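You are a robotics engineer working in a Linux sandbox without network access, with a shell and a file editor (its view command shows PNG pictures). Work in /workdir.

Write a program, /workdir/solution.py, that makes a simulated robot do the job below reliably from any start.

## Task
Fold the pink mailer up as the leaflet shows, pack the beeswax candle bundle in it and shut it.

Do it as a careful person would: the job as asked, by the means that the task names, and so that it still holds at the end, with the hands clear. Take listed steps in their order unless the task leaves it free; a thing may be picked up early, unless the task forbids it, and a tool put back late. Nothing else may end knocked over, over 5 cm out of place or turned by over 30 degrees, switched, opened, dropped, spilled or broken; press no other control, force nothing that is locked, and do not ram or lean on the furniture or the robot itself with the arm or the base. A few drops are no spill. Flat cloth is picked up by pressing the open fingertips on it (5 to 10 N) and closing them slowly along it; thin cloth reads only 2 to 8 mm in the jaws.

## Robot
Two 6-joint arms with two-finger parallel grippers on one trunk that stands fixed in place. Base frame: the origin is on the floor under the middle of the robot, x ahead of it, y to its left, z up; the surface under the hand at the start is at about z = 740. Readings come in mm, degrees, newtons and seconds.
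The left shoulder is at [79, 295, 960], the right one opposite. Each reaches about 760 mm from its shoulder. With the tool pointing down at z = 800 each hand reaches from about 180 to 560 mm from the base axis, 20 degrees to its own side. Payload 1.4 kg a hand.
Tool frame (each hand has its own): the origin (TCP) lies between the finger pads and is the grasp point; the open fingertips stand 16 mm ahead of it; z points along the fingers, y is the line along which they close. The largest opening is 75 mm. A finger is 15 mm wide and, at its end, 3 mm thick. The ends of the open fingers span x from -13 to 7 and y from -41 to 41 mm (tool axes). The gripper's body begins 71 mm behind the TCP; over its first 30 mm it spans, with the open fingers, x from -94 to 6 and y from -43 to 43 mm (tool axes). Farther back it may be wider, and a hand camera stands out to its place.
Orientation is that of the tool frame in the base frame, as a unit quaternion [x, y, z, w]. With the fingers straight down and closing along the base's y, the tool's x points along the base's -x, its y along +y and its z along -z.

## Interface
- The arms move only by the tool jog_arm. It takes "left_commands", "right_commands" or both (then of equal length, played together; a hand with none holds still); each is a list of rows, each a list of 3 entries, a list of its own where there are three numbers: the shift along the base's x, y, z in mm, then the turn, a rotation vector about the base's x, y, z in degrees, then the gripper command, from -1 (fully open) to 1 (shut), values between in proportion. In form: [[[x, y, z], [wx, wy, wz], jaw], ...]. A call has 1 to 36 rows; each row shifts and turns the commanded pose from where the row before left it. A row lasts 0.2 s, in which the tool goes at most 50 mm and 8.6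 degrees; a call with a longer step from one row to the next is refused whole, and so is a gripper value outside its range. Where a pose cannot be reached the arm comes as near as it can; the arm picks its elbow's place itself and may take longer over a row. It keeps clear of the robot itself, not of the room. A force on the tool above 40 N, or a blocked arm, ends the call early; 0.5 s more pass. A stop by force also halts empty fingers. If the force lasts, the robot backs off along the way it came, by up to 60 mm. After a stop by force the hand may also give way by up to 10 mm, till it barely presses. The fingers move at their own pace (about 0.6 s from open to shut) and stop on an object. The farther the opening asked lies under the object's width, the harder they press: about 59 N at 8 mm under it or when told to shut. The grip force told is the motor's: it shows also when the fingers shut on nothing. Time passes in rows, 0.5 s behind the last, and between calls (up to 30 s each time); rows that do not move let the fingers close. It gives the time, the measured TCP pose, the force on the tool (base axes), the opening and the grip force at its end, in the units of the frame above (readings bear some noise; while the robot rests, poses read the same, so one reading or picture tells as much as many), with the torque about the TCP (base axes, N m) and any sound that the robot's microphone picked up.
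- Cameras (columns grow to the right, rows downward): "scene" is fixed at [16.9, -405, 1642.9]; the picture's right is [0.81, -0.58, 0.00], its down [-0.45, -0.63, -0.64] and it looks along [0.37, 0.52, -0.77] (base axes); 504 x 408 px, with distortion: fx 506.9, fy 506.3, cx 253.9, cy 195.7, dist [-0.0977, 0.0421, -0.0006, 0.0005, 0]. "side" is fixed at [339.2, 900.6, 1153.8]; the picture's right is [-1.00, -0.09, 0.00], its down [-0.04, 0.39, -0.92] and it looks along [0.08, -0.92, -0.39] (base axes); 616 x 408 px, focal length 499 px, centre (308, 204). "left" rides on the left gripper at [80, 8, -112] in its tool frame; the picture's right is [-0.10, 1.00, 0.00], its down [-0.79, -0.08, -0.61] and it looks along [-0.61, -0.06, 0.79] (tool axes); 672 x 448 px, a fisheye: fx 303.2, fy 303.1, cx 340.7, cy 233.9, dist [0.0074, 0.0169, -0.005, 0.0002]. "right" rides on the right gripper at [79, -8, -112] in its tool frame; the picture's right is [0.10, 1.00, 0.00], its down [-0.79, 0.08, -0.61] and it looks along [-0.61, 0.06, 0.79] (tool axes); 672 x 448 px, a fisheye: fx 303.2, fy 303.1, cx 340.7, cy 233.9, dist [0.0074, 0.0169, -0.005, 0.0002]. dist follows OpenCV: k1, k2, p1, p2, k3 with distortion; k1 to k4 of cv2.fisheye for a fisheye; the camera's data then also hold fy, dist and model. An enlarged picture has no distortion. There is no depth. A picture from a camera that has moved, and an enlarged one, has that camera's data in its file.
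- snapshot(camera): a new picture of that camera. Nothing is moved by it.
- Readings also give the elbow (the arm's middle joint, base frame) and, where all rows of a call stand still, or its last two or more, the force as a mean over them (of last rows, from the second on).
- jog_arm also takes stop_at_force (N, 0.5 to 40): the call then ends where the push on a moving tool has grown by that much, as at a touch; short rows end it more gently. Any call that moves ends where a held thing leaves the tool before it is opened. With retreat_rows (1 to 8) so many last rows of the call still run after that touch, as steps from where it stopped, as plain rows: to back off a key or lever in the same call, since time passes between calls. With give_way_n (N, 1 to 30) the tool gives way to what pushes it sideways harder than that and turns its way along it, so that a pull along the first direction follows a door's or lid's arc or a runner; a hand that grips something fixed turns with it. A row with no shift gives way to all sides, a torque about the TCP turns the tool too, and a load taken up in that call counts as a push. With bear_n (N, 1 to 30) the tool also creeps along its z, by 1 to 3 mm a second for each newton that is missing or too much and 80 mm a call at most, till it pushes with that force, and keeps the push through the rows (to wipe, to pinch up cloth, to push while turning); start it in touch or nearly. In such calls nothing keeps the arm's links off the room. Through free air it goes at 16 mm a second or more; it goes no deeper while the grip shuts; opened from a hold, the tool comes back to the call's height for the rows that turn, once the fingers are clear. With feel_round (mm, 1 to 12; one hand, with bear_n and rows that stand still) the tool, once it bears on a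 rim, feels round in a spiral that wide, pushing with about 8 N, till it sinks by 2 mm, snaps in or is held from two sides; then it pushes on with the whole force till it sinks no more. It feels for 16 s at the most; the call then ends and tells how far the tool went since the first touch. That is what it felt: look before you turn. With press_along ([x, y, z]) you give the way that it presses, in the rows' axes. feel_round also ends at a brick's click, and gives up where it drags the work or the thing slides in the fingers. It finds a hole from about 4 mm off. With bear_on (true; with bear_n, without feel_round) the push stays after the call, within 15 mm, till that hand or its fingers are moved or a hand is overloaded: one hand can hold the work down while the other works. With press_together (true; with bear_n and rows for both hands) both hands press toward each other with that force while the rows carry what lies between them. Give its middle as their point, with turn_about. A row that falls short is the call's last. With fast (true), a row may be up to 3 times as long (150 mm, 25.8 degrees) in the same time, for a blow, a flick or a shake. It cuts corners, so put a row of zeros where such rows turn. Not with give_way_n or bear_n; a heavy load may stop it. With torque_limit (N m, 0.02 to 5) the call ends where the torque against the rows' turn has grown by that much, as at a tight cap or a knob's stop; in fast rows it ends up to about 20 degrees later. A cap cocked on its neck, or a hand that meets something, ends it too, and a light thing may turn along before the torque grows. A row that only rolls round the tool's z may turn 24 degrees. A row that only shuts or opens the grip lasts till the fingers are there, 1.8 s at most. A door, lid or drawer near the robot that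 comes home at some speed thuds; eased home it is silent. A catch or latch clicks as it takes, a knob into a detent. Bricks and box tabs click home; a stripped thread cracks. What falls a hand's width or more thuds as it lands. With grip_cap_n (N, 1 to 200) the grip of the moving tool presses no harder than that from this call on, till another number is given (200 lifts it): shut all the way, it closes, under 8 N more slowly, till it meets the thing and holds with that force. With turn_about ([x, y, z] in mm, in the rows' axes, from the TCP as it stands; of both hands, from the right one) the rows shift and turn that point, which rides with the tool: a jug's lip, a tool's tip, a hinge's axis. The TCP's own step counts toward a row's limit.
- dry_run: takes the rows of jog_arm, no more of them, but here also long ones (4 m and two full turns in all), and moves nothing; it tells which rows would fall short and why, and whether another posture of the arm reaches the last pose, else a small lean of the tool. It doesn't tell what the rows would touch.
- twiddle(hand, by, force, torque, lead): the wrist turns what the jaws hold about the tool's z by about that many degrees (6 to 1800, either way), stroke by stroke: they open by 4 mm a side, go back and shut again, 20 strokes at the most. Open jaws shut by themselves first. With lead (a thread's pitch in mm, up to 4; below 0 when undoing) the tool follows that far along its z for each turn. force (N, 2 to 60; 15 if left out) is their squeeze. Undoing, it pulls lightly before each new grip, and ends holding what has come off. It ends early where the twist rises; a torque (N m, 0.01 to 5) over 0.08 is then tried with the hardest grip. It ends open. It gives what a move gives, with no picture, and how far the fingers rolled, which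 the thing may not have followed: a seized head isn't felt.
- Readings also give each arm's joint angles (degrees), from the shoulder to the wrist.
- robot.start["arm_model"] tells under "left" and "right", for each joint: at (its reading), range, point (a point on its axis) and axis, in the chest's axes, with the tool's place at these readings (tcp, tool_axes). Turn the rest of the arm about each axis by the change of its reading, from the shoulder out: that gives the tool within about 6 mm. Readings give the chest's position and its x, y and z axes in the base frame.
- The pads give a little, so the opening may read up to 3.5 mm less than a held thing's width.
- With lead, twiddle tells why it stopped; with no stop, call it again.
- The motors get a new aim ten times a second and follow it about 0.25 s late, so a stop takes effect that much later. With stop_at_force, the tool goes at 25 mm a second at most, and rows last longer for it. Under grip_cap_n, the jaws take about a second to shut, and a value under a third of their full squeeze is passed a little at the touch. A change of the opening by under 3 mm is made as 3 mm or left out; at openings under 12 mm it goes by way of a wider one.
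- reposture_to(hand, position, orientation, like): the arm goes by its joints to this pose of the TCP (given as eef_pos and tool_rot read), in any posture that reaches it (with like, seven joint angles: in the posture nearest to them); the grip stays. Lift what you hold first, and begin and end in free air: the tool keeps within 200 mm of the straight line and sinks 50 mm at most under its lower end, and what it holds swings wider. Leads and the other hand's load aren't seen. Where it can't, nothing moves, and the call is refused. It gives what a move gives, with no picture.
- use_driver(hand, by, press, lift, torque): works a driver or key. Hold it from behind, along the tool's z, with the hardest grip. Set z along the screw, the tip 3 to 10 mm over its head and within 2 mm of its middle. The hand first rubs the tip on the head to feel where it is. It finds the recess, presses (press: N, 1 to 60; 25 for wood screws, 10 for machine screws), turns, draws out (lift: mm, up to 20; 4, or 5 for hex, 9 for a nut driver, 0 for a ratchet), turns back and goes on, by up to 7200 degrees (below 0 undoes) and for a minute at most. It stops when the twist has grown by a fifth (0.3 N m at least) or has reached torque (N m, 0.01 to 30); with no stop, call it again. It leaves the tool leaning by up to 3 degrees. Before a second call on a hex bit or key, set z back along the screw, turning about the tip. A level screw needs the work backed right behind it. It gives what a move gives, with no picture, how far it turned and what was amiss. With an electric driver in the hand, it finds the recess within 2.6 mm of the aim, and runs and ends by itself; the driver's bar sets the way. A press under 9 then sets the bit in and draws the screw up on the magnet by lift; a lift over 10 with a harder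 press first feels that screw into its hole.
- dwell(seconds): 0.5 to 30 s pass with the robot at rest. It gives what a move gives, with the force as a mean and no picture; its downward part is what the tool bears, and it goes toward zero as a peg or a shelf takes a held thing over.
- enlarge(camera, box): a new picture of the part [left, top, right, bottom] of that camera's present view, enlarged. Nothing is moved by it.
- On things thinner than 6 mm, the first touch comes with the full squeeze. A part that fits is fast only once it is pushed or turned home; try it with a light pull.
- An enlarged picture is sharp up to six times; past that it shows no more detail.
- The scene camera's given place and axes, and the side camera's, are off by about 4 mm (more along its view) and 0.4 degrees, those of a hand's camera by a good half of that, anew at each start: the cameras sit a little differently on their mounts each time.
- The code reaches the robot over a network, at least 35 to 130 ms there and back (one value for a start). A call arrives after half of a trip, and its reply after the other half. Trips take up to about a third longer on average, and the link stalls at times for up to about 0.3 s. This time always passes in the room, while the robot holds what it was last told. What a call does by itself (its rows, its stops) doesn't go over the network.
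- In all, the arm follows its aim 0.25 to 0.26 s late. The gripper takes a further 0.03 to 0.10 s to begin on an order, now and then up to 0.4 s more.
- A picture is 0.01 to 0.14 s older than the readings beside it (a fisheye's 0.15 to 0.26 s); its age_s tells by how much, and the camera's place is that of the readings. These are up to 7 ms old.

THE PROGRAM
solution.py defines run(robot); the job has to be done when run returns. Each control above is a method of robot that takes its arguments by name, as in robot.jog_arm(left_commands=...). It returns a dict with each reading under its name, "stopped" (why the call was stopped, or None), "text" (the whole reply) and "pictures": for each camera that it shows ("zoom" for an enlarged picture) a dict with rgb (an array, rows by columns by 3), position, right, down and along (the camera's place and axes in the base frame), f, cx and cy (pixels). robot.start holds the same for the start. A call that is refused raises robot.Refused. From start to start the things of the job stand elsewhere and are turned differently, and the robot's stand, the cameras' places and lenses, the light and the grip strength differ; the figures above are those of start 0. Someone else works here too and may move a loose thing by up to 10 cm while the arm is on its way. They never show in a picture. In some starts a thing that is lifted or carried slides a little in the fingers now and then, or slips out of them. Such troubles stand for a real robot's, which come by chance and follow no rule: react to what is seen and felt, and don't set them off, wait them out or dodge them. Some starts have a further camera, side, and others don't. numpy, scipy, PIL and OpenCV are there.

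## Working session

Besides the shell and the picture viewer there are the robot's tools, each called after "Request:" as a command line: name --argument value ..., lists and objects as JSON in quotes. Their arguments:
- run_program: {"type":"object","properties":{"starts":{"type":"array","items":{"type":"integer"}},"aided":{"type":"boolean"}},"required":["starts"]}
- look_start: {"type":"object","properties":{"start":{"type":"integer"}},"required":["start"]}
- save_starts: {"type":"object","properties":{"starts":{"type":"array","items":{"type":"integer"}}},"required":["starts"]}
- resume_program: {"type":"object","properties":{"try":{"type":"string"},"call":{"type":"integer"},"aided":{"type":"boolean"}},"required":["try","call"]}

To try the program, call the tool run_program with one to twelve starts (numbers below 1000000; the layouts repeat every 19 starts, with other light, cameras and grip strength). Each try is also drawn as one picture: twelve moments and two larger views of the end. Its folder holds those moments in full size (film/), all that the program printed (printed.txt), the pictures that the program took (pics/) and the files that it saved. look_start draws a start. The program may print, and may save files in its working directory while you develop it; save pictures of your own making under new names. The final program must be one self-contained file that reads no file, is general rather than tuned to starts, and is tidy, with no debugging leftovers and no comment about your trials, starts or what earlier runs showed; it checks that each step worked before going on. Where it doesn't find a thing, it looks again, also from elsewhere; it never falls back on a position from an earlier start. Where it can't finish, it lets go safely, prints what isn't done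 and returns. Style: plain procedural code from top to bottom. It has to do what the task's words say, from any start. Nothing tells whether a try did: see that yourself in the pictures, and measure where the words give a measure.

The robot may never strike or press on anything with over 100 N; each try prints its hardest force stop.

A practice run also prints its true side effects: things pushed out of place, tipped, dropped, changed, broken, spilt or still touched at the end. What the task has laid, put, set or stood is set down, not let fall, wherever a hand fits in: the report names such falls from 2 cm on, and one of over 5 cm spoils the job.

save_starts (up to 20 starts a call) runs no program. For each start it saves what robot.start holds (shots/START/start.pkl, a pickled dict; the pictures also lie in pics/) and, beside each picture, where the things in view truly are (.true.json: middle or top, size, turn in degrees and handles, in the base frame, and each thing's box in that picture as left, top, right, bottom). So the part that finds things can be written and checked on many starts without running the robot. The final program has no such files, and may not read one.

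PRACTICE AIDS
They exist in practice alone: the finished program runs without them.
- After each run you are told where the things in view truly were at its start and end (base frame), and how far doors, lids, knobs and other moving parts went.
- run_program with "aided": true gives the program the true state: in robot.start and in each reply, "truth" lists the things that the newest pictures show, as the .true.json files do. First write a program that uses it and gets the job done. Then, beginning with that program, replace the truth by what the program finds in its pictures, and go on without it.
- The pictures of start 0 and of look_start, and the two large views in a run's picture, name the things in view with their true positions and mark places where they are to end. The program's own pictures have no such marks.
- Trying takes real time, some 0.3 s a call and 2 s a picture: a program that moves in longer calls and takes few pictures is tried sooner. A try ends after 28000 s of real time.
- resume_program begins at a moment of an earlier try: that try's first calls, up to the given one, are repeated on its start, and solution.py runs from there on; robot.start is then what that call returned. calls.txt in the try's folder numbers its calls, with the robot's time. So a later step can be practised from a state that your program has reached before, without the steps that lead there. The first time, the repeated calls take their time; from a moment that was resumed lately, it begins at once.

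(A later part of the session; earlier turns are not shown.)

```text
truly, at the start (base frame, mm): pink mailer middle [312.0, 97.0, 741.0], turned -147.0 degrees; beeswax candle bundle middle [338.0, -238.0, 757.0], turned -25.0 degrees; pink mailer inside top [314.0, 93.0, 743.0], turned -147.0 degrees; pink mailer right lid wing middle [313.0, -92.0, 741.0], turned to 0.0 degrees (shut 90.0, open 0.0); pink mailer right back ear middle [258.0, -32.0, 741.0], turned to 0.0 degrees (shut 90.0, open 0.0); pink mailer lid middle [398.0, -35.0, 741.0], turned to -0.0 degrees (shut 90.0, open 0.0); pink mailer tuck flap middle [438.0, -98.0, 741.0], turned to -0.0 degrees (shut 90.0, open 0.0); pink mailer back wall middle [356.0, 30.0, 741.0], turned to -0.0 degrees (shut 90.0, open 0.0); pink mailer front wall middle [269.0, 163.0, 741.0], turned to 0.0 degrees (shut 90.0, open 0.0); pink mailer right outer wall middle [210.0, 30.0, 741.0], turned to -0.0 degrees (shut 90.0, open 0.0); pink mailer right wall top middle [186.0, 15.0, 741.0], turned to 0.0 degrees (shut 90.0, open 0.0); pink mailer right inner wall middle [162.0, -1.0, 741.0], turned to 0.0 degrees (shut 90.0, open 0.0); pink mailer left front ear middle [367.0, 225.0, 741.0], turned to -0.0 degrees (shut 90.0, open 0.0); pink mailer left outer wall middle [414.0, 163.0, 741.0], turned to -0.0 degrees (shut 90.0, open 0.0); pink mailer left lid wing middle [485.0, 20.0, 741.0], turned to 0.0 degrees (shut 90.0, open 0.0); pink mailer right front ear middle [173.0, 99.0, 741.0], turned to -0.0 degrees (shut 90.0, open 0.0)
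truly, at the end (base frame, mm): pink mailer middle [373.0, -4.0, 741.0], turned -89.0 degrees; beeswax candle bundle middle [397.0, -347.0, 757.0], turned 0.0 degrees; pink mailer inside top [377.0, -4.0, 743.0], turned -89.0 degrees; pink mailer right wall top middle [374.0, -146.0, 761.0], turned to 110.4 degrees (shut 90.0, open 0.0); pink mailer right inner wall middle [374.0, -121.0, 755.0], turned to 71.4 degrees (shut 90.0, open 0.0); pink mailer right outer wall middle [374.0, -124.0, 750.0], turned to 19.2 degrees (shut 90.0, open 0.0); pink mailer right lid wing middle [461.0, -106.0, 840.0], turned to 1.4 degrees (shut 90.0, open 0.0); pink mailer right front ear middle [341.0, -93.0, 767.0], turned to 100.8 degrees (shut 90.0, open 0.0); pink mailer left inner wall middle [370.0, 174.0, 742.0], turned to -0.0 degrees (shut 90.0, open 0.0); pink mailer right back ear middle [415.0, -98.0, 773.0], turned to 86.4 degrees (shut 90.0, open 0.0); pink mailer left wall top middle [371.0, 146.0, 742.0], turned to -0.0 degrees (shut 90.0, open 0.0); pink mailer left lid wing middle [459.0, 99.0, 840.0], turned to 0.7 degrees (shut 90.0, open 0.0); pink mailer left outer wall middle [371.0, 117.0, 742.0], turned to 0.2 degrees (shut 90.0, open 0.0); pink mailer left front ear middle [339.0, 90.0, 767.0], turned to 83.4 degrees (shut 90.0, open 0.0); pink mailer left back ear middle [413.0, 92.0, 773.0], turned to 80.7 degrees (shut 90.0, open 0.0); pink mailer front wall middle [317.0, -5.0, 767.0], turned to 86.1 degrees (shut 90.0, open 0.0)
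truly, parts that move: pink mailer right lid wing turns from 90 (shut) to 0 (open) degrees: 0 at the start, -2 to 11.2 on the way, 1.4 at the end; pink mailer right back ear turns from 90 (shut) to 0 (open) degrees: 0 at the start, -10.1 to 143.7 on the way, 86.4 at the end; pink mailer lid turns from 90 (shut) to 0 (open) degrees: -0 at the start, -0.1 to 19.2 on the way, 6.7 at the end; pink mailer tuck flap turns from 90 (shut) to 0 (open) degrees: -0 at the start, -48 to 83 on the way, -8.4 at the end; pink mailer back wall turns from 90 (shut) to 0 (open) degrees: -0 at the start, -0.1 to 140 on the way, 67.5 at the end; pink mailer front wall turns from 90 (shut) to 0 (open) degrees: 0 at the start, 0 to 147.9 on the way, 86.1 at the end; pink mailer right outer wall turns from 90 (shut) to 0 (open) degrees: -0 at the start, -4.9 to 90.4 on the way, 19.2 at the end; pink mailer right wall top turns from 90 (shut) to 0 (open) degrees: 0 at the start, -0.2 to 155.5 on the way, 110.4 at the end
fetching the blank: a move ended early: stopped in row 4 (left hand): the force on the tool passed its limit at 40 N (the readings are from after the stop); the commanded pose is now the measured one
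fetching the blank: a move ended early: stopped in row 4 (left hand): the force on the tool passed its limit at 40 N (the readings are from after the stop); the commanded pose is now the measured one
fetching the blank: a move ended early: stopped in row 4 (left hand): the force on the tool passed its limit at 40 N (the readings are from after the stop); the commanded pose is now the measured one
fetching the blank did not work
locking the right wall: a move ended early: stopped in row 10 (right hand): the force on the tool passed its limit at 40 N (the readings are from after the stop); the commanded pose is now the measured one
locking the right wall: something is in the way of the right hand
locking the right wall: something is in the way of the right hand
locking the right wall did not work
locking the right wall: something is in the way of the right hand
locking the right wall: something is in the way of the right hand
locking the right wall: something is in the way of the right hand
locking the right wall did not work
locking the right wall: something is in the way of the right hand
locking the right wall: a move ended early: stopped in row 5 (right hand): the force on the tool passed its limit at 40 N (the readings are from after the stop); the commanded pose is now the measured one
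locking the right wall: something is in the way of the right hand
Gave up: locking the right wall did not work. Not done: locking the right wall; locking the left wall; folding the lid's wings and tuck; packing the bundle; shutting the lid.

start 105: the program ran to its end; ended at 1317 s after 789 calls; force stops 2, the hardest at 40 N; side effects: none; picture: runs/099_start105/film.png
truly, at the start (base frame, mm): pink mailer middle [328.0, 188.0, 741.0], turned -145.0 degrees; beeswax candle bundle middle [430.0, -204.0, 757.0], turned -38.0 degrees; pink mailer inside top [330.0, 184.0, 743.0], turned -145.0 degrees; pink mailer right lid wing middle [333.0, -1.0, 741.0], turned to 0.0 degrees (shut 90.0, open 0.0); pink mailer right back ear middle [277.0, 57.0, 741.0], turned to 0.0 degrees (shut 90.0, open 0.0); pink mailer right inner wall middle [181.0, 86.0, 741.0], turned to 0.0 degrees (shut 90.0, open 0.0); pink mailer right wall top middle [204.0, 102.0, 741.0], turned to 0.0 degrees (shut 90.0, open 0.0); pink mailer right outer wall middle [228.0, 118.0, 741.0], turned to -0.0 degrees (shut 90.0, open 0.0); pink mailer lid middle [417.0, 58.0, 741.0], turned to -0.0 degrees (shut 90.0, open 0.0); pink mailer back wall middle [373.0, 122.0, 741.0], turned to -0.0 degrees (shut 90.0, open 0.0); pink mailer tuck flap middle [459.0, -3.0, 741.0], turned to -0.0 degrees (shut 90.0, open 0.0); pink mailer front wall middle [283.0, 253.0, 741.0], turned to 0.0 degrees (shut 90.0, open 0.0); pink mailer right front ear middle [188.0, 186.0, 741.0], turned to -0.0 degrees (shut 90.0, open 0.0); pink mailer left outer wall middle [428.0, 257.0, 741.0], turned to -0.0 degrees (shut 90.0, open 0.0); pink mailer left front ear middle [378.0, 318.0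, 741.0], turned to -0.0 degrees (shut 90.0, open 0.0); pink mailer left back ear middle [467.0, 189.0, 741.0], turned to 0.0 degrees (shut 90.0, open 0.0)
truly, at the end (base frame, mm): pink mailer middle [388.0, 2.0, 741.0], turned -83.0 degrees; beeswax candle bundle middle [397.0, 2.0, 760.0], turned 93.0 degrees; pink mailer inside top [392.0, 2.0, 743.0], turned -83.0 degrees; pink mailer right wall top middle [399.0, -91.0, 793.0], turned to 84.2 degrees (shut 90.0, open 0.0); pink mailer right front ear middle [368.0, -94.0, 766.0], turned to 89.5 degrees (shut 90.0, open 0.0); pink mailer right outer wall middle [399.0, -94.0, 767.0], turned to 89.5 degrees (shut 90.0, open 0.0); pink mailer right inner wall middle [398.0, -87.0, 768.0], turned to 94.9 degrees (shut 90.0, open 0.0); pink mailer right lid wing middle [398.0, -83.0, 772.0], turned to 88.8 degrees (shut 90.0, open 0.0); pink mailer right back ear middle [429.0, -87.0, 765.0], turned to 89.5 degrees (shut 90.0, open 0.0); pink mailer left wall top middle [377.0, 94.0, 793.0], turned to 86.1 degrees (shut 90.0, open 0.0); pink mailer left outer wall middle [377.0, 97.0, 767.0], turned to 89.5 degrees (shut 90.0, open 0.0); pink mailer left front ear middle [347.0, 90.0, 766.0], turned to 89.5 degrees (shut 90.0, open 0.0); pink mailer left inner wall middle [378.0, 90.0, 768.0], turned to 93.1 degrees (shut 90.0, open 0.0); pink mailer left lid wing middle [378.0, 85.0, 772.0], turned to 90.5 degrees (shut 90.0, open 0.0); pink mailer left back ear middle [407.0, 97.0, 765.0], turned to 89.5 degrees (shut 90.0, open 0.0); pink mailer front wall middle [334.0, -5.0, 767.0], turned to 89.2 degrees (shut 90.0, open 0.0)
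truly, parts that move: pink mailer right lid wing turns from 90 (shut) to 0 (open) degrees: 0 at the start, -3.1 to 149.2 on the way, 88.8 at the end; pink mailer right back ear turns from 90 (shut) to 0 (open) degrees: 0 at the start, -11 to 144.2 on the way, 89.5 at the end; pink mailer right inner wall turns from 90 (shut) to 0 (open) degrees: 0 at the start, -0.1 to 111 on the way, 94.9 at the end; pink mailer right wall top turns from 90 (shut) to 0 (open) degrees: 0 at the start, -0.1 to 102.7 on the way, 84.2 at the end; pink mailer right outer wall turns from 90 (shut) to 0 (open) degrees: -0 at the start, -5.1 to 90.9 on the way, 89.5 at the end; pink mailer lid turns from 90 (shut) to 0 (open) degrees: -0 at the start, -38.5 to 91.2 on the way, 91.2 at the end; pink mailer back wall turns from 90 (shut) to 0 (open) degrees: -0 at the start, -0.1 to 140.3 on the way, 91.3 at the end; pink mailer tuck flap turns from 90 (shut) to 0 (open) degrees: -0 at the start, -53.9 to 114 on the way, 88.3 at the end
laying the bundle aside: the bundle is not in the hand
folding the front: a move ended early: stopped in row 1 (left hand): the force on the tool passed its limit at 40 N (the readings are from after the stop); the commanded pose is now the measured one
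folding the front: a move ended early: stopped in row 1 (left hand): the force on the tool passed its limit at 40 N (the readings are from after the stop); the commanded pose is now the measured one
The mailer is folded, packed and shut.

start 109: the program ran to its end; ended at 1219 s after 714 calls; force stops 0; side effects: none; picture: runs/099_start109/film.png
truly, at the start (base frame, mm): pink mailer middle [479.0, 18.0, 741.0], turned -118.0 degrees; beeswax candle bundle middle [478.0, -241.0, 757.0], turned 111.0 degrees; pink mailer inside top [483.0, 16.0, 743.0], turned -118.0 degrees; pink mailer front wall middle [409.0, 56.0, 741.0], turned to 0.0 degrees (shut 90.0, open 0.0); pink mailer right front ear middle [356.0, -47.0, 741.0], turned to -0.0 degrees (shut 90.0, open 0.0); pink mailer left front ear middle [465.0, 157.0, 741.0], turned to -0.0 degrees (shut 90.0, open 0.0); pink mailer right outer wall middle [422.0, -89.0, 741.0], turned to -0.0 degrees (shut 90.0, open 0.0); pink mailer right wall top middle [408.0, -114.0, 741.0], turned to 0.0 degrees (shut 90.0, open 0.0); pink mailer right inner wall middle [395.0, -139.0, 741.0], turned to 0.0 degrees (shut 90.0, open 0.0); pink mailer left outer wall middle [536.0, 125.0, 741.0], turned to -0.0 degrees (shut 90.0, open 0.0); pink mailer left wall top middle [550.0, 151.0, 741.0], turned to 0.0 degrees (shut 90.0, open 0.0); pink mailer back wall middle [549.0, -19.0, 741.0], turned to -0.0 degrees (shut 90.0, open 0.0); pink mailer left inner wall middle [563.0, 176.0, 741.0], turned to 0.0 degrees (shut 90.0, open 0.0); pink mailer right back ear middle [494.0, -121.0, 741.0], turned to 0.0 degrees (shut 90.0, open 0.0); pink mailer left back ear middle [603.0, 84.0, 741.0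], turned to 0.0 degrees (shut 90.0, open 0.0)
truly, at the end (base frame, mm): pink mailer middle [378.0, 0.0, 741.0], turned -87.0 degrees; beeswax candle bundle middle [390.0, -9.0, 760.0], turned -90.0 degrees; pink mailer inside top [382.0, 0.0, 743.0], turned -87.0 degrees; pink mailer right wall top middle [383.0, -93.0, 793.0], turned to 83.9 degrees (shut 90.0, open 0.0); pink mailer right front ear middle [352.0, -95.0, 766.0], turned to 89.5 degrees (shut 90.0, open 0.0); pink mailer right outer wall middle [383.0, -96.0, 767.0], turned to 89.5 degrees (shut 90.0, open 0.0); pink mailer right inner wall middle [383.0, -89.0, 768.0], turned to 95.2 degrees (shut 90.0, open 0.0); pink mailer right lid wing middle [383.0, -85.0, 772.0], turned to 88.8 degrees (shut 90.0, open 0.0); pink mailer right back ear middle [413.0, -91.0, 765.0], turned to 89.5 degrees (shut 90.0, open 0.0); pink mailer left wall top middle [374.0, 92.0, 793.0], turned to 85.8 degrees (shut 90.0, open 0.0); pink mailer left front ear middle [343.0, 90.0, 766.0], turned to 89.5 degrees (shut 90.0, open 0.0); pink mailer left outer wall middle [373.0, 95.0, 767.0], turned to 89.4 degrees (shut 90.0, open 0.0); pink mailer left inner wall middle [374.0, 88.0, 768.0], turned to 93.3 degrees (shut 90.0, open 0.0); pink mailer left lid wing middle [374.0, 84.0, 772.0], turned to 88.8 degrees (shut 90.0, open 0.0); pink mailer left back ear middle [404.0, 94.0, 765.0], turned to 89.5 degrees (shut 90.0, open 0.0); pink mailer lid middle [379.0, 0.0, 790.0], turned to 91.1 degrees (shut 90.0, open 0.0)
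truly, parts that move: pink mailer front wall turns from 90 (shut) to 0 (open) degrees: 0 at the start, 0 to 147.4 on the way, 89.1 at the end; pink mailer right front ear turns from 90 (shut) to 0 (open) degrees: -0 at the start, -26.4 to 145.6 on the way, 89.5 at the end; pink mailer left front ear turns from 90 (shut) to 0 (open) degrees: -0 at the start, -26.4 to 148.1 on the way, 89.5 at the end; pink mailer right outer wall turns from 90 (shut) to 0 (open) degrees: -0 at the start, -4.5 to 90.5 on the way, 89.5 at the end; pink mailer right wall top turns from 90 (shut) to 0 (open) degrees: 0 at the start, -0.1 to 93.6 on the way, 83.9 at the end; pink mailer right inner wall turns from 90 (shut) to 0 (open) degrees: 0 at the start, -0.1 to 113.1 on the way, 95.2 at the end; pink mailer left outer wall turns from 90 (shut) to 0 (open) degrees: -0 at the start, -1.6 to 90.5 on the way, 89.4 at the end; pink mailer left wall top turns from 90 (shut) to 0 (open) degrees: 0 at the start, 0 to 115.3 on the way, 85.8 at the end
The mailer is folded, packed and shut.

start 110: the program ran to its end; ended at 1121 s after 649 calls; force stops 1, the hardest at 40 N; side effects: none; picture: runs/099_start110/film.png
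truly, at the start (base frame, mm): pink mailer middle [269.0, 150.0, 741.0], turned -49.0 degrees; beeswax candle bundle middle [242.0, -292.0, 757.0], turned 159.0 degrees; pink mailer inside top [272.0, 152.0, 743.0], turned -49.0 degrees; pink mailer lid middle [387.0, 254.0, 741.0], turned to -0.0 degrees (shut 90.0, open 0.0); pink mailer back wall middle [329.0, 202.0, 741.0], turned to -0.0 degrees (shut 90.0, open 0.0); pink mailer right lid wing middle [456.0, 177.0, 741.0], turned to 0.0 degrees (shut 90.0, open 0.0); pink mailer right back ear middle [404.0, 114.0, 741.0], turned to 0.0 degrees (shut 90.0, open 0.0); pink mailer tuck flap middle [443.0, 303.0, 741.0], turned to -0.0 degrees (shut 90.0, open 0.0); pink mailer right front ear middle [287.0, 11.0, 741.0], turned to -0.0 degrees (shut 90.0, open 0.0); pink mailer left lid wing middle [320.0, 332.0, 741.0], turned to 0.0 degrees (shut 90.0, open 0.0); pink mailer left back ear middle [251.0, 288.0, 741.0], turned to 0.0 degrees (shut 90.0, open 0.0); pink mailer right inner wall middle [387.0, 16.0, 741.0], turned to 0.0 degrees (shut 90.0, open 0.0); pink mailer right wall top middle [369.0, 37.0, 741.0], turned to 0.0 degrees (shut 90.0, open 0.0); pink mailer right outer wall middle [350.0, 58.0, 741.0], turned to -0.0 degrees (shut 90.0, open 0.0); pink mailer left outer wall middle [189.0, 241.0, 741.0], turned to -0.0 degrees (shut 90.0, open 0.0); pink mailer front wall middle [210.0, 97.0, 741.0], turned to 0.0 degrees (shut 90.0, open 0.0)
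truly, at the end (base frame, mm): pink mailer middle [391.0, 2.0, 741.0], turned -86.0 degrees; beeswax candle bundle middle [404.0, -6.0, 760.0], turned -88.0 degrees; pink mailer inside top [395.0, 2.0, 743.0], turned -86.0 degrees; pink mailer right wall top middle [397.0, -91.0, 793.0], turned to 83.5 degrees (shut 90.0, open 0.0); pink mailer right front ear middle [366.0, -93.0, 766.0], turned to 89.5 degrees (shut 90.0, open 0.0); pink mailer right outer wall middle [397.0, -94.0, 767.0], turned to 89.5 degrees (shut 90.0, open 0.0); pink mailer right inner wall middle [397.0, -87.0, 768.0], turned to 95.7 degrees (shut 90.0, open 0.0); pink mailer right lid wing middle [397.0, -83.0, 772.0], turned to 88.8 degrees (shut 90.0, open 0.0); pink mailer right back ear middle [427.0, -89.0, 765.0], turned to 89.5 degrees (shut 90.0, open 0.0); pink mailer left wall top middle [384.0, 94.0, 793.0], turned to 84.9 degrees (shut 90.0, open 0.0); pink mailer left outer wall middle [384.0, 97.0, 767.0], turned to 89.5 degrees (shut 90.0, open 0.0); pink mailer left inner wall middle [385.0, 90.0, 768.0], turned to 94.3 degrees (shut 90.0, open 0.0); pink mailer left lid wing middle [385.0, 86.0, 772.0], turned to 88.8 degrees (shut 90.0, open 0.0); pink mailer left back ear middle [414.0, 96.0, 765.0], turned to 89.5 degrees (shut 90.0, open 0.0); pink mailer front wall middle [337.0, -2.0, 767.0], turned to 89.4 degrees (shut 90.0, open 0.0); pink mailer tuck flap middle [340.0, -2.0, 766.0], turned to 88.0 degrees (shut 90.0, open 0.0)
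truly, parts that move: pink mailer lid turns from 90 (shut) to 0 (open) degrees: -0 at the start, -39.6 to 91.5 on the way, 91.5 at the end; pink mailer back wall turns from 90 (shut) to 0 (open) degrees: -0 at the start, -0.1 to 139.5 on the way, 91 at the end; pink mailer right lid wing turns from 90 (shut) to 0 (open) degrees: 0 at the start, -0.4 to 150.4 on the way, 88.8 at the end; pink mailer right back ear turns from 90 (shut) to 0 (open) degrees: 0 at the start, -7.2 to 143.7 on the way, 89.5 at the end; pink mailer tuck flap turns from 90 (shut) to 0 (open) degrees: -0 at the start, -43.4 to 109.8 on the way, 88 at the end; pink mailer right front ear turns from 90 (shut) to 0 (open) degrees: -0 at the start, -27.8 to 149.4 on the way, 89.5 at the end; pink mailer left lid wing turns from 90 (shut) to 0 (open) degrees: 0 at the start, -0.6 to 149 on the way, 88.8 at the end; pink mailer left back ear turns from 90 (shut) to 0 (open) degrees: 0 at the start, -7.2 to 145 on the way, 89.5 at the end
The mailer is folded, packed and shut.

start 111: the program ran to its end; ended at 1090 s after 630 calls; force stops 0; side effects: none; picture: runs/099_start111/film.png
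truly, at the start (base frame, mm): pink mailer middle [386.0, 48.0, 741.0], turned -59.0 degrees; beeswax candle bundle middle [379.0, -207.0, 757.0], turned 94.0 degrees; pink mailer inside top [390.0, 50.0, 743.0], turned -59.0 degrees; pink mailer left outer wall middle [323.0, 152.0, 741.0], turned to -0.0 degrees (shut 90.0, open 0.0); pink mailer left wall top middle [308.0, 176.0, 741.0], turned to 0.0 degrees (shut 90.0, open 0.0); pink mailer left front ear middle [259.0, 106.0, 741.0], turned to -0.0 degrees (shut 90.0, open 0.0); pink mailer left inner wall middle [294.0, 201.0, 741.0], turned to 0.0 degrees (shut 90.0, open 0.0); pink mailer left back ear middle [393.0, 187.0, 741.0], turned to 0.0 degrees (shut 90.0, open 0.0); pink mailer front wall middle [318.0, 7.0, 741.0], turned to 0.0 degrees (shut 90.0, open 0.0); pink mailer back wall middle [454.0, 89.0, 741.0], turned to -0.0 degrees (shut 90.0, open 0.0); pink mailer left lid wing middle [469.0, 218.0, 741.0], turned to 0.0 degrees (shut 90.0, open 0.0); pink mailer lid middle [521.0, 129.0, 741.0], turned to -0.0 degrees (shut 90.0, open 0.0); pink mailer right outer wall middle [449.0, -56.0, 741.0], turned to -0.0 degrees (shut 90.0, open 0.0); pink mailer right front ear middle [379.0, -92.0, 741.0], turned to -0.0 degrees (shut 90.0, open 0.0); pink mailer right back ear middle [513.0, -11.0, 741.0], turned to 0.0 degrees (shut 90.0, open 0.0); pink mailer right wall top middle [464.0, -81.0, 741.0], turned to 0.0 degrees (shut 90.0, open 0.0)
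truly, at the end (base frame, mm): pink mailer middle [388.0, -3.0, 741.0], turned -85.0 degrees; beeswax candle bundle middle [395.0, -7.0, 760.0], turned 91.0 degrees; pink mailer inside top [392.0, -3.0, 743.0], turned -85.0 degrees; pink mailer right wall top middle [396.0, -96.0, 793.0], turned to 82.4 degrees (shut 90.0, open 0.0); pink mailer right front ear middle [365.0, -98.0, 766.0], turned to 89.5 degrees (shut 90.0, open 0.0); pink mailer right outer wall middle [396.0, -99.0, 767.0], turned to 89.5 degrees (shut 90.0, open 0.0); pink mailer right inner wall middle [396.0, -92.0, 768.0], turned to 96.7 degrees (shut 90.0, open 0.0); pink mailer right lid wing middle [395.0, -88.0, 772.0], turned to 88.8 degrees (shut 90.0, open 0.0); pink mailer right back ear middle [426.0, -93.0, 765.0], turned to 89.5 degrees (shut 90.0, open 0.0); pink mailer left wall top middle [380.0, 89.0, 793.0], turned to 86.1 degrees (shut 90.0, open 0.0); pink mailer left outer wall middle [379.0, 92.0, 767.0], turned to 89.5 degrees (shut 90.0, open 0.0); pink mailer left front ear middle [349.0, 86.0, 766.0], turned to 89.5 degrees (shut 90.0, open 0.0); pink mailer left inner wall middle [380.0, 85.0, 768.0], turned to 93.1 degrees (shut 90.0, open 0.0); pink mailer left lid wing middle [380.0, 81.0, 772.0], turned to 88.8 degrees (shut 90.0, open 0.0); pink mailer left back ear middle [409.0, 92.0, 765.0], turned to 89.5 degrees (shut 90.0, open 0.0); pink mailer front wall middle [334.0, -8.0, 767.0], turned to 89.1 degrees (shut 90.0, open 0.0)
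truly, parts that move: pink mailer left outer wall turns from 90 (shut) to 0 (open) degrees: -0 at the start, -1.6 to 90.5 on the way, 89.5 at the end; pink mailer left wall top turns from 90 (shut) to 0 (open) degrees: 0 at the start, -0.1 to 104.7 on the way, 86.1 at the end; pink mailer left front ear turns from 90 (shut) to 0 (open) degrees: -0 at the start, -26.3 to 148.5 on the way, 89.5 at the end; pink mailer left inner wall turns from 90 (shut) to 0 (open) degrees: 0 at the start, -1.6 to 111.1 on the way, 93.1 at the end; pink mailer left back ear turns from 90 (shut) to 0 (open) degrees: 0 at the start, -7.5 to 144.8 on the way, 89.5 at the end; pink mailer front wall turns from 90 (shut) to 0 (open) degrees: 0 at the start, 0 to 147.4 on the way, 89.1 at the end; pink mailer back wall turns from 90 (shut) to 0 (open) degrees: -0 at the start, -0 to 139.7 on the way, 91.4 at the end; pink mailer left lid wing turns from 90 (shut) to 0 (open) degrees: 0 at the start, -1.2 to 149.4 on the way, 88.8 at the end
The mailer is folded, packed and shut.

start 112: the program ran to its end; ended at 1067 s after 623 calls; force stops 0; side effects: none; picture: runs/099_start112/film.png
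truly, at the start (base frame, mm): pink mailer middle [321.0, 130.0, 741.0], turned -59.0 degrees; beeswax candle bundle middle [433.0, -94.0, 757.0], turned -164.0 degrees; pink mailer inside top [324.0, 132.0, 743.0], turned -59.0 degrees; pink mailer back wall middle [389.0, 172.0, 741.0], turned to -0.0 degrees (shut 90.0, open 0.0); pink mailer right front ear middle [314.0, -10.0, 741.0], turned to -0.0 degrees (shut 90.0, open 0.0); pink mailer left back ear middle [327.0, 270.0, 741.0], turned to 0.0 degrees (shut 90.0, open 0.0); pink mailer left outer wall middle [257.0, 234.0, 741.0], turned to -0.0 degrees (shut 90.0, open 0.0); pink mailer right inner wall middle [414.0, -23.0, 741.0], turned to 0.0 degrees (shut 90.0, open 0.0); pink mailer right wall top middle [399.0, 2.0, 741.0], turned to 0.0 degrees (shut 90.0, open 0.0); pink mailer left wall top middle [242.0, 258.0, 741.0], turned to 0.0 degrees (shut 90.0, open 0.0); pink mailer right outer wall middle [384.0, 26.0, 741.0], turned to -0.0 degrees (shut 90.0, open 0.0); pink mailer lid middle [455.0, 212.0, 741.0], turned to -0.0 degrees (shut 90.0, open 0.0); pink mailer left lid wing middle [403.0, 300.0, 741.0], turned to 0.0 degrees (shut 90.0, open 0.0); pink mailer left inner wall middle [228.0, 283.0, 741.0], turned to 0.0 degrees (shut 90.0, open 0.0); pink mailer front wall middle [253.0, 89.0, 741.0], turned to 0.0 degrees (shut 90.0, open 0.0); pink mailer left front ear middle [194.0, 188.0, 741.0], turned to -0.0 degrees (shut 90.0, open 0.0)
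truly, at the end (base frame, mm): pink mailer middle [376.0, 2.0, 741.0], turned -87.0 degrees; beeswax candle bundle middle [388.0, -6.0, 760.0], turned -90.0 degrees; pink mailer inside top [380.0, 2.0, 743.0], turned -87.0 degrees; pink mailer right wall top middle [381.0, -91.0, 793.0], turned to 84.5 degrees (shut 90.0, open 0.0); pink mailer right front ear middle [351.0, -92.0, 766.0], turned to 89.5 degrees (shut 90.0, open 0.0); pink mailer right outer wall middle [382.0, -94.0, 767.0], turned to 89.5 degrees (shut 90.0, open 0.0); pink mailer right inner wall middle [381.0, -87.0, 768.0], turned to 94.7 degrees (shut 90.0, open 0.0); pink mailer right lid wing middle [381.0, -83.0, 772.0], turned to 88.8 degrees (shut 90.0, open 0.0); pink mailer right back ear middle [412.0, -89.0, 765.0], turned to 89.5 degrees (shut 90.0, open 0.0); pink mailer left wall top middle [371.0, 94.0, 793.0], turned to 84.8 degrees (shut 90.0, open 0.0); pink mailer left front ear middle [341.0, 93.0, 766.0], turned to 89.5 degrees (shut 90.0, open 0.0); pink mailer left outer wall middle [371.0, 98.0, 767.0], turned to 89.5 degrees (shut 90.0, open 0.0); pink mailer left inner wall middle [372.0, 91.0, 768.0], turned to 94.4 degrees (shut 90.0, open 0.0); pink mailer left lid wing middle [372.0, 87.0, 772.0], turned to 88.8 degrees (shut 90.0, open 0.0); pink mailer left back ear middle [402.0, 96.0, 765.0], turned to 89.5 degrees (shut 90.0, open 0.0); pink mailer lid middle [377.0, 2.0, 790.0], turned to 91.5 degrees (shut 90.0, open 0.0)
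truly, parts that move: pink mailer back wall turns from 90 (shut) to 0 (open) degrees: -0 at the start, -0.1 to 139.8 on the way, 91 at the end; pink mailer right front ear turns from 90 (shut) to 0 (open) degrees: -0 at the start, -26.7 to 149.5 on the way, 89.5 at the end; pink mailer left back ear turns from 90 (shut) to 0 (open) degrees: 0 at the start, -7.7 to 142 on the way, 89.5 at the end; pink mailer left outer wall turns from 90 (shut) to 0 (open) degrees: -0 at the start, -0.2 to 90.5 on the way, 89.5 at the end; pink mailer right inner wall turns from 90 (shut) to 0 (open) degrees: 0 at the start, -0.1 to 110.6 on the way, 94.7 at the end; pink mailer right wall top turns from 90 (shut) to 0 (open) degrees: 0 at the start, -0.1 to 101 on the way, 84.5 at the end; pink mailer left wall top turns from 90 (shut) to 0 (open) degrees: 0 at the start, -0.1 to 113.7 on the way, 84.8 at the end; pink mailer right outer wall turns from 90 (shut) to 0 (open) degrees: -0 at the start, -0 to 90.5 on the way, 89.5 at the end
The mailer is folded, packed and shut.

start 113: the program ran to its end; ended at 1442 s after 847 calls; force stops 0; side effects: none; picture: runs/099_start113/film.png
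truly, at the start (base frame, mm): pink mailer middle [388.0, 251.0, 741.0], turned -62.0 degrees; beeswax candle bundle middle [467.0, -132.0, 757.0], turned -50.0 degrees; pink mailer inside top [391.0, 253.0, 743.0], turned -62.0 degrees; pink mailer left front ear middle [264.0, 317.0, 741.0], turned to -0.0 degrees (shut 90.0, open 0.0); pink mailer left outer wall middle [331.0, 359.0, 741.0], turned to -0.0 degrees (shut 90.0, open 0.0); pink mailer left wall top middle [317.0, 384.0, 741.0], turned to 0.0 degrees (shut 90.0, open 0.0); pink mailer front wall middle [317.0, 214.0, 741.0], turned to 0.0 degrees (shut 90.0, open 0.0); pink mailer left inner wall middle [304.0, 409.0, 741.0], turned to 0.0 degrees (shut 90.0, open 0.0); pink mailer left back ear middle [403.0, 390.0, 741.0], turned to 0.0 degrees (shut 90.0, open 0.0); pink mailer back wall middle [458.0, 288.0, 741.0], turned to -0.0 degrees (shut 90.0, open 0.0); pink mailer right front ear middle [372.0, 112.0, 741.0], turned to -0.0 degrees (shut 90.0, open 0.0); pink mailer right outer wall middle [444.0, 144.0, 741.0], turned to -0.0 degrees (shut 90.0, open 0.0); pink mailer left lid wing middle [480.0, 416.0, 741.0], turned to 0.0 degrees (shut 90.0, open 0.0); pink mailer lid middle [527.0, 325.0, 741.0], turned to -0.0 degrees (shut 90.0, open 0.0); pink mailer right wall top middle [458.0, 118.0, 741.0], turned to 0.0 degrees (shut 90.0, open 0.0); pink mailer right back ear middle [511.0, 185.0, 741.0], turned to 0.0 degrees (shut 90.0, open 0.0)
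truly, at the end (base frame, mm): pink mailer middle [383.0, 7.0, 741.0], turned -88.0 degrees; beeswax candle bundle middle [395.0, 12.0, 760.0], turned 90.0 degrees; pink mailer inside top [387.0, 7.0, 743.0], turned -88.0 degrees; pink mailer right wall top middle [386.0, -85.0, 793.0], turned to 84.8 degrees (shut 90.0, open 0.0); pink mailer right front ear middle [356.0, -87.0, 766.0], turned to 89.5 degrees (shut 90.0, open 0.0); pink mailer right outer wall middle [387.0, -89.0, 767.0], turned to 89.5 degrees (shut 90.0, open 0.0); pink mailer right inner wall middle [386.0, -82.0, 768.0], turned to 94.4 degrees (shut 90.0, open 0.0); pink mailer right lid wing middle [386.0, -78.0, 772.0], turned to 88.8 degrees (shut 90.0, open 0.0); pink mailer right back ear middle [416.0, -84.0, 765.0], turned to 89.5 degrees (shut 90.0, open 0.0); pink mailer left wall top middle [379.0, 100.0, 793.0], turned to 84.3 degrees (shut 90.0, open 0.0); pink mailer left front ear middle [348.0, 98.0, 766.0], turned to 89.5 degrees (shut 90.0, open 0.0); pink mailer left outer wall middle [379.0, 103.0, 767.0], turned to 89.5 degrees (shut 90.0, open 0.0); pink mailer left inner wall middle [379.0, 96.0, 768.0], turned to 94.8 degrees (shut 90.0, open 0.0); pink mailer left lid wing middle [379.0, 92.0, 772.0], turned to 88.8 degrees (shut 90.0, open 0.0); pink mailer left back ear middle [409.0, 101.0, 765.0], turned to 89.5 degrees (shut 90.0, open 0.0); pink mailer lid middle [383.0, 7.0, 790.0], turned to 91.5 degrees (shut 90.0, open 0.0)
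truly, parts that move: pink mailer left front ear turns from 90 (shut) to 0 (open) degrees: -0 at the start, -27.8 to 148.4 on the way, 89.5 at the end; pink mailer left outer wall turns from 90 (shut) to 0 (open) degrees: -0 at the start, -0 to 90.5 on the way, 89.5 at the end; pink mailer left wall top turns from 90 (shut) to 0 (open) degrees: 0 at the start, -0.5 to 112.3 on the way, 84.3 at the end; pink mailer front wall turns from 90 (shut) to 0 (open) degrees: 0 at the start, 0 to 148 on the way, 89.4 at the end; pink mailer left inner wall turns from 90 (shut) to 0 (open) degrees: 0 at the start, -1.6 to 112.1 on the way, 94.8 at the end; pink mailer left back ear turns from 90 (shut) to 0 (open) degrees: 0 at the start, -8 to 144.9 on the way, 89.5 at the end; pink mailer back wall turns from 90 (shut) to 0 (open) degrees: -0 at the start, -0.1 to 139.9 on the way, 91.1 at the end; pink mailer right front ear turns from 90 (shut) to 0 (open) degrees: -0 at the start, -27.8 to 145.5 on the way, 89.5 at the end
locking the left wall: folding the left outer did not work
The mailer is folded, packed and shut.
```

```bash
cd /workdir
ls runs/099_start104 | head; grep -n "stopped\|passed" runs/099_start104/calls.txt | cut -c1-200 | head; sed -n 1,3p runs/099_start104/calls.txt | cut -c1-300
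```

```text
calls.txt
film
film.png
pics
printed.txt
solution.py
1 2.8 s jog_arm
2 2.9 s snapshot
3 8.6 s jog_arm
```

View /workdir/runs/099_start104/film.png

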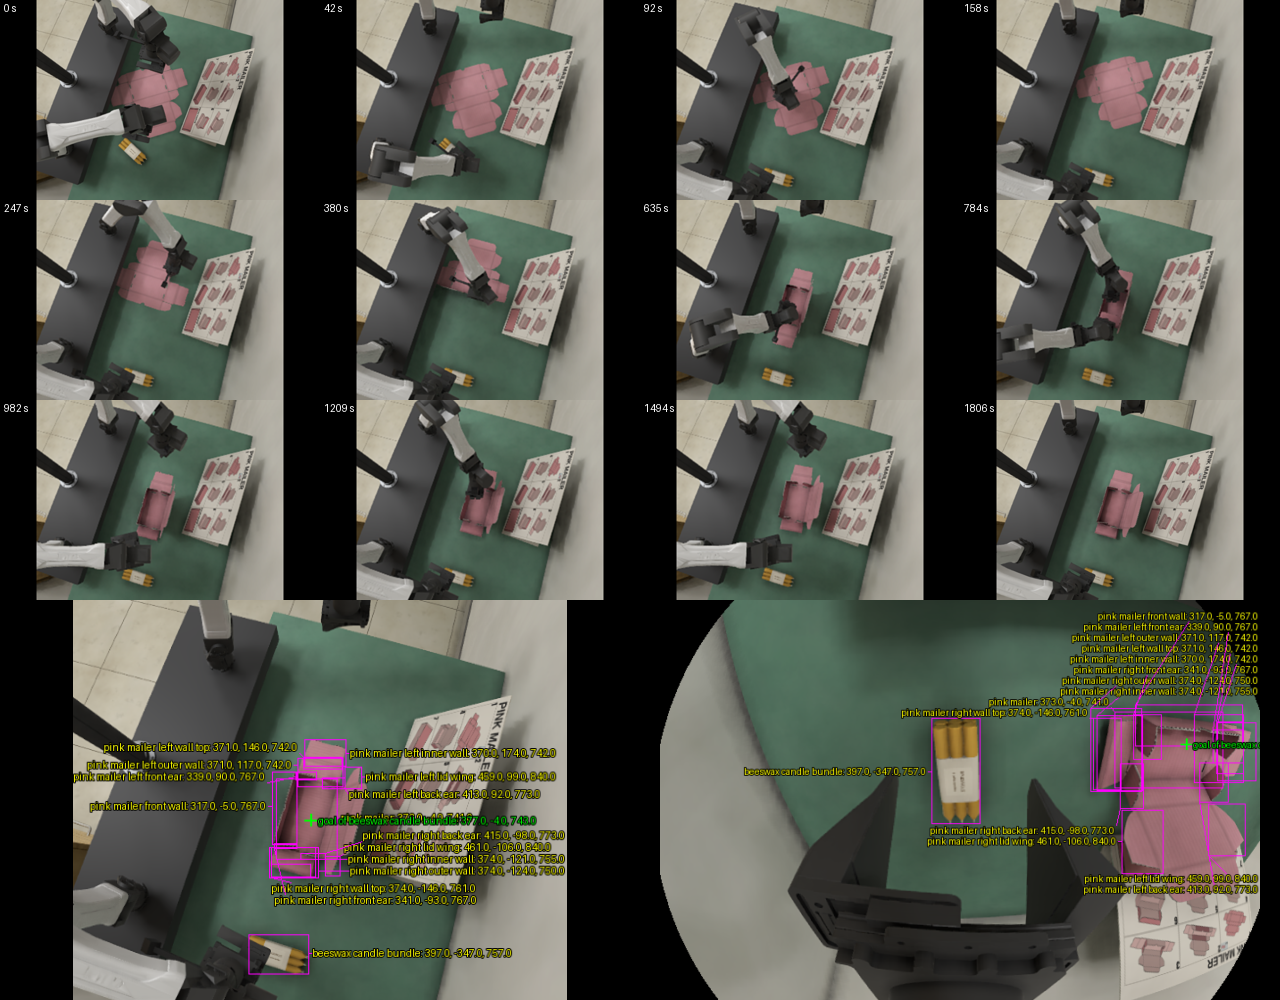

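View /workdir/runs/099_start113/film.png

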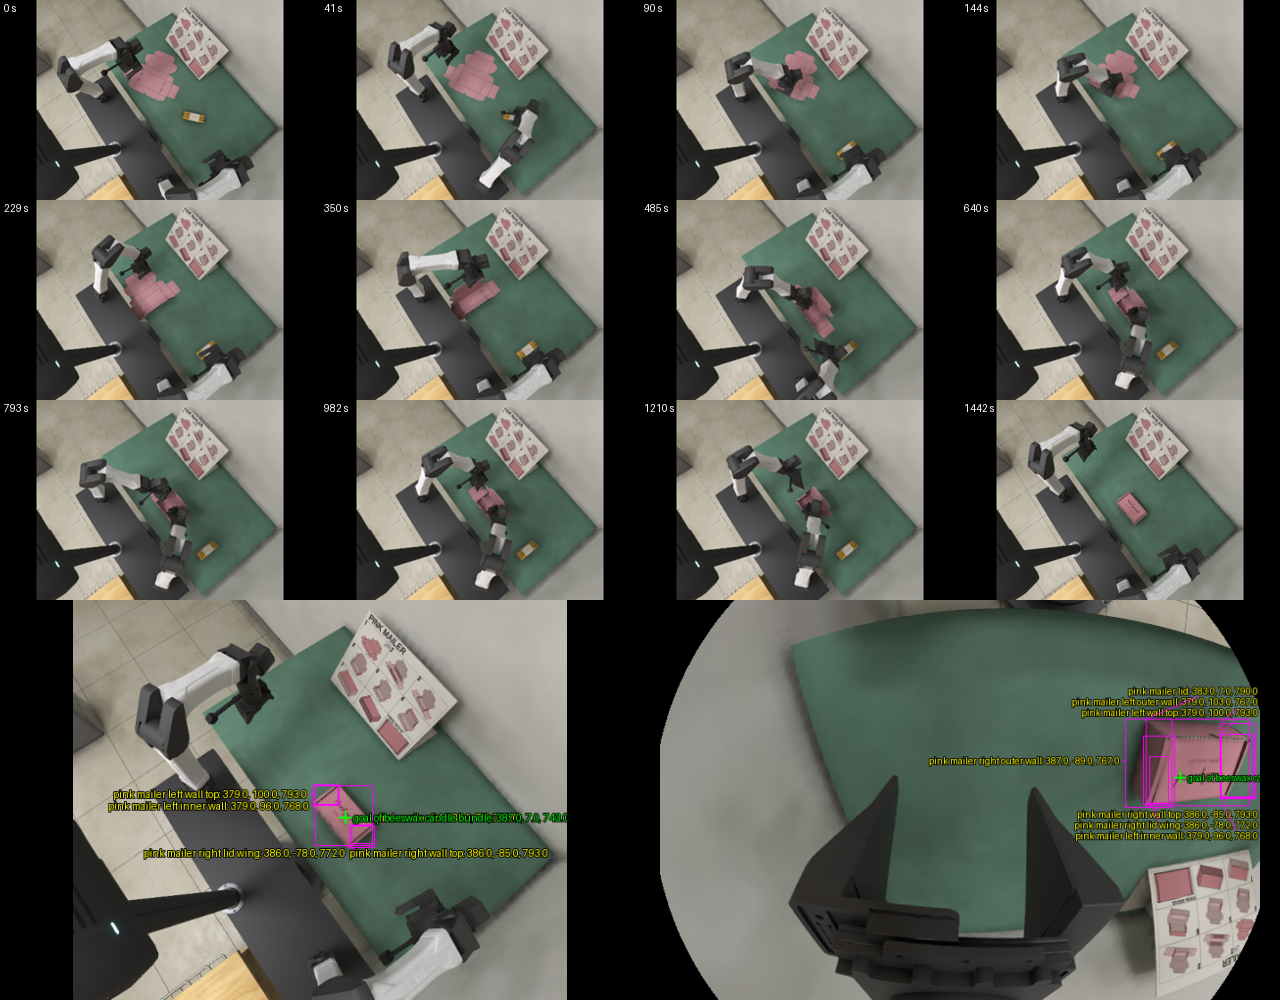

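```bash
cd /workdir/runs/099_start104; ls pics | grep png | tr '\n' ' ' | cut -c1-2500; echo; awk '$4!="jog_arm"{printf "%s:%s:%s ",$1,$2,substr($4,1,2)}' calls.txt | cut -c1-2200; ls film; cat ../../mont.py
```

```text
000_left.png 000_right.png 000_scene.png 000_side.png 002_scene.png 005_left.png 007_left.png 010_left.png 012_left.png 016_right.png 019_right.png 021_right.png 024_right.png 026_scene.png 028_right.png 054_left.png 056_right.png 072_left.png 074_right.png 090_left.png 092_right.png 099_left.png 102_right.png 109_left.png 140_left.png 142_left.png 167_left.png 169_left.png 177_left.png 183_left.png 186_left.png 188_left.png 191_left.png 193_left.png 196_right.png 198_right.png 201_right.png 203_right.png 206_left.png 226_left.png 228_left.png 255_left.png 257_left.png 270_left.png 272_left.png 282_left.png 285_left.png 306_left.png 308_left.png 333_left.png 335_right.png 340_left.png 349_right.png 361_left.png 364_left.png 371_left.png 375_right.png 380_left.png 389_left.png 392_left.png 396_left.png 398_left.png 407_left.png 412_left.png 417_right.png 427_right.png 429_right.png 433_right.png 435_right.png 439_right.png 441_right.png 451_right.png 453_right.png 457_right.png 459_right.png 463_right.png 465_right.png 477_right.png 479_right.png 511_right.png 517_right.png 530_left.png 532_right.png 539_left.png 544_right.png 548_right.png 550_right.png 554_right.png 556_right.png 568_right.png 570_right.png 578_left.png 581_right.png 587_left.png 592_right.png 606_left.png 608_right.png 614_left.png 616_right.png 623_left.png 628_right.png 646_right.png 648_right.png 662_left.png 664_right.png 670_left.png 676_right.png 696_right.png 698_right.png 712_left.png 714_right.png 721_left.png 728_left.png 733_left.png 738_right.png 751_left.png 753_right.png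 760_left.png 762_right.png 768_left.png 773_right.png 786_left.png 788_right.png 796_left.png 803_left.png 807_left.png 812_right.png 830_right.png 833_right.png 840_left.png 842_right.png 848_left.png 853_right.png 857_right.png 859_right.png 863_right.png 865_right.png 870_right.png 872_right.png 876_right.png 878_right.png 889_right.png 891_right.png 902_right.png 904_right.png 913_left.png 915_right.png 

2:2.9:sn 4:8.7:sn 6:12.0:sn 8:14.8:sn 10:17.9:sn 13:24.1:sn 15:27.4:sn 17:30.2:sn 19:33.3:sn 21:36.9:sn 23:39.3:sn 43:75.1:sn 45:77.5:sn 57:104.3:sn 59:106.6:sn 71:133.4:sn 73:135.7:sn 79:146.8:sn 81:149.1:sn 87:162.2:sn 111:193.8:dw 114:197.7:sn 116:200.0:sn 135:227.0:dw 138:231.0:sn 140:233.1:sn 147:250.5:sn 150:261.1:dw 152:263.6:sn 155:270.0:sn 157:273.3:sn 159:276.1:sn 161:279.2:sn 164:285.3:sn 166:288.7:sn 168:291.4:sn 170:294.6:sn 173:302.4:sn 188:325.4:dw 191:329.3:sn 193:331.3:sn 215:361.4:dw 218:365.2:sn 220:367.8:sn 229:380.5:dw 232:384.3:sn 234:386.0:sn 239:406.3:dw 243:412.9:sn 246:418.8:sn 263:444.2:dw 266:448.1:sn 268:450.3:sn 288:476.6:dw 291:480.3:sn 293:485.7:sn 298:493.0:sn 306:516.2:sn 313:539.8:dw 317:545.3:sn 320:550.3:sn 327:564.7:sn 330:572.9:sn 335:581.0:sn 341:593.5:dw 344:597.9:sn 346:602.7:sn 350:610.2:sn 352:613.1:sn 358:625.4:dw 361:629.9:sn 365:644.5:sn 370:652.3:sn 376:665.0:dw 379:669.4:sn 381:674.3:sn 385:683.0:sn 387:686.1:sn 391:694.2:sn 393:697.1:sn 399:709.4:dw 402:713.9:sn 404:717.0:sn 408:723.5:sn 410:726.4:sn 414:733.3:sn 416:736.7:sn 427:755.2:sn 429:757.7:sn 444:780.4:dw 460:806.9:sn 466:821.6:sn 471:838.5:dw 478:855.2:sn 480:862.6:sn 486:886.2:sn 491:895.0:sn 495:903.5:sn 497:905.4:sn 501:912.8:sn 503:916.6:sn 514:936.4:sn 516:939.0:sn 524:964.6:sn 526:982.3:sn 532:1009.6:sn 537:1018.4:sn 542:1030.6:dw 550:1049.7:sn 552:1057.8:sn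 558:1079.6:sn 560:1082.4:sn 566:1096.6:sn 571:1105.6:sn 576:1117.8:dw 589:1137.8:sn 591:1144.7:sn 596:1157.0:dw 604:1176.3:sn 606:1183.1:sn 612:1205.7:sn 617:1215.1:sn 622:1227.4:dw 637:1249.6:sn 639:1256.6:sn 644:1269.0:dw 652:1289.0:sn 654:1295.0:sn 661:1318.2:sn 668:1329.7:sn 672:1340.9:sn 677:1350.0:sn 682:1362.2:dw 690:1381.4:sn 692:1387.9:sn 698:1411.6:sn 700:1415.4:sn 706:1430.0:sn 711:1439.2:sn 716:1451.4:dw 724:1470.8:sn 726:1477.2:sn 733:1507.4:sn 740:1518.5:sn 744:1528.7:sn 749:1537.4:sn 754:1549.6:dw 767:1570.0:sn 769:1589.8:sn 776:1605.4:sn 778:1612.0:sn 784:1638.6:sn 789:1648.7:sn 793:1656.7:sn 795:1659.9:sn 799:1668.0:sn 801:1671.4:sn 805:1678.9:sn 807:1680.9:sn 811:1688.3:sn 813:1691.9:sn 824:1712.9:sn 826:1716.1:sn 837:1739.7:sn 839:1742.3:sn 847:1768.5:sn 849:1784.1:sn 
00_0s.png
01_42s.png
02_92s.png
03_158s.png
04_247s.png
05_380s.png
06_635s.png
07_784s.png
08_982s.png
09_1209s.png
10_1494s.png
11_1806s.png
import sys, cv2, numpy as np
# usage: mont.py out cols scale files...
out,cols,sc=sys.argv[1],int(sys.argv[2]),float(sys.argv[3])
ims=[cv2.imread(f) for f in sys.argv[4:]]
ims=[cv2.resize(x,None,fx=sc,fy=sc,interpolation=cv2.INTER_AREA if sc<1 else cv2.INTER_CUBIC) for x in ims]
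H=max(x.shape[0] for x in ims);W=max(x.shape[1] for x in ims)
rows=(len(ims)+cols-1)//cols
g=np.zeros((H*rows,W*cols,3),np.uint8)
for i,(x,f) in enumerate(zip(ims,sys.argv[4:])):
    cv2.putText(x,f.split('/')[-1][:-4],(4,14),0,0.45,(0,255,255),1)
    g[i//cols*H:i//cols*H+x.shape[0],i%cols*W:i%cols*W+x.shape[1]]=x
cv2.imwrite(out,g)
```

```bash
cd /workdir; python3 - <<'E'
import cv2,numpy as np
d='runs/099_start104/pics/'
fs=['457_right','463_right','477_right','479_right','511_right','517_right','530_left','532_right','544_right']
out=[]
for f in fs:
    im=cv2.imread(d+f+'.png');im=(255*(im/255.)**.7).astype('u1')
    im=cv2.resize(im[:360,80:620],None,fx=.8,fy=.8,interpolation=cv2.INTER_AREA);cv2.putText(im,f,(4,14),0,.5,(0,255,255),1);out.append(im)
cv2.imwrite('m.png',np.vstack([np.hstack(out[i:i+3]) for i in (0,3,6)]))
E
sed -n 428,481p runs/099_start104/calls.txt | awk '{printf "%s:%s%s ",$1,$2,($4=="jog_arm"?"":substr($4,1,1))}'
```

```text
428:757.6 429:757.7s 430:759.4 431:766.4 432:767.2 433:768.0 434:768.7 435:769.5 436:770.2 437:771.0 438:771.8 439:772.6 440:773.4 441:774.1 442:774.9 443:775.9 444:780.4d 445:784.2 446:787.6 447:788.8 448:790.3 449:791.7 450:792.5 451:793.6 452:794.8 453:796.0 454:797.3 455:798.5 456:799.7 457:801.4 458:803.6 459:806.8 460:806.9s 461:812.7 462:814.5 463:816.0 464:818.2 465:821.6 466:821.6s 467:829.5 468:832.0 469:833.4 470:835.0 471:838.5d 472:841.0 473:842.4 474:847.3 475:848.7 476:852.8 477:855.0 478:855.2s 479:862.6 480:862.6s 481:874.4 
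```

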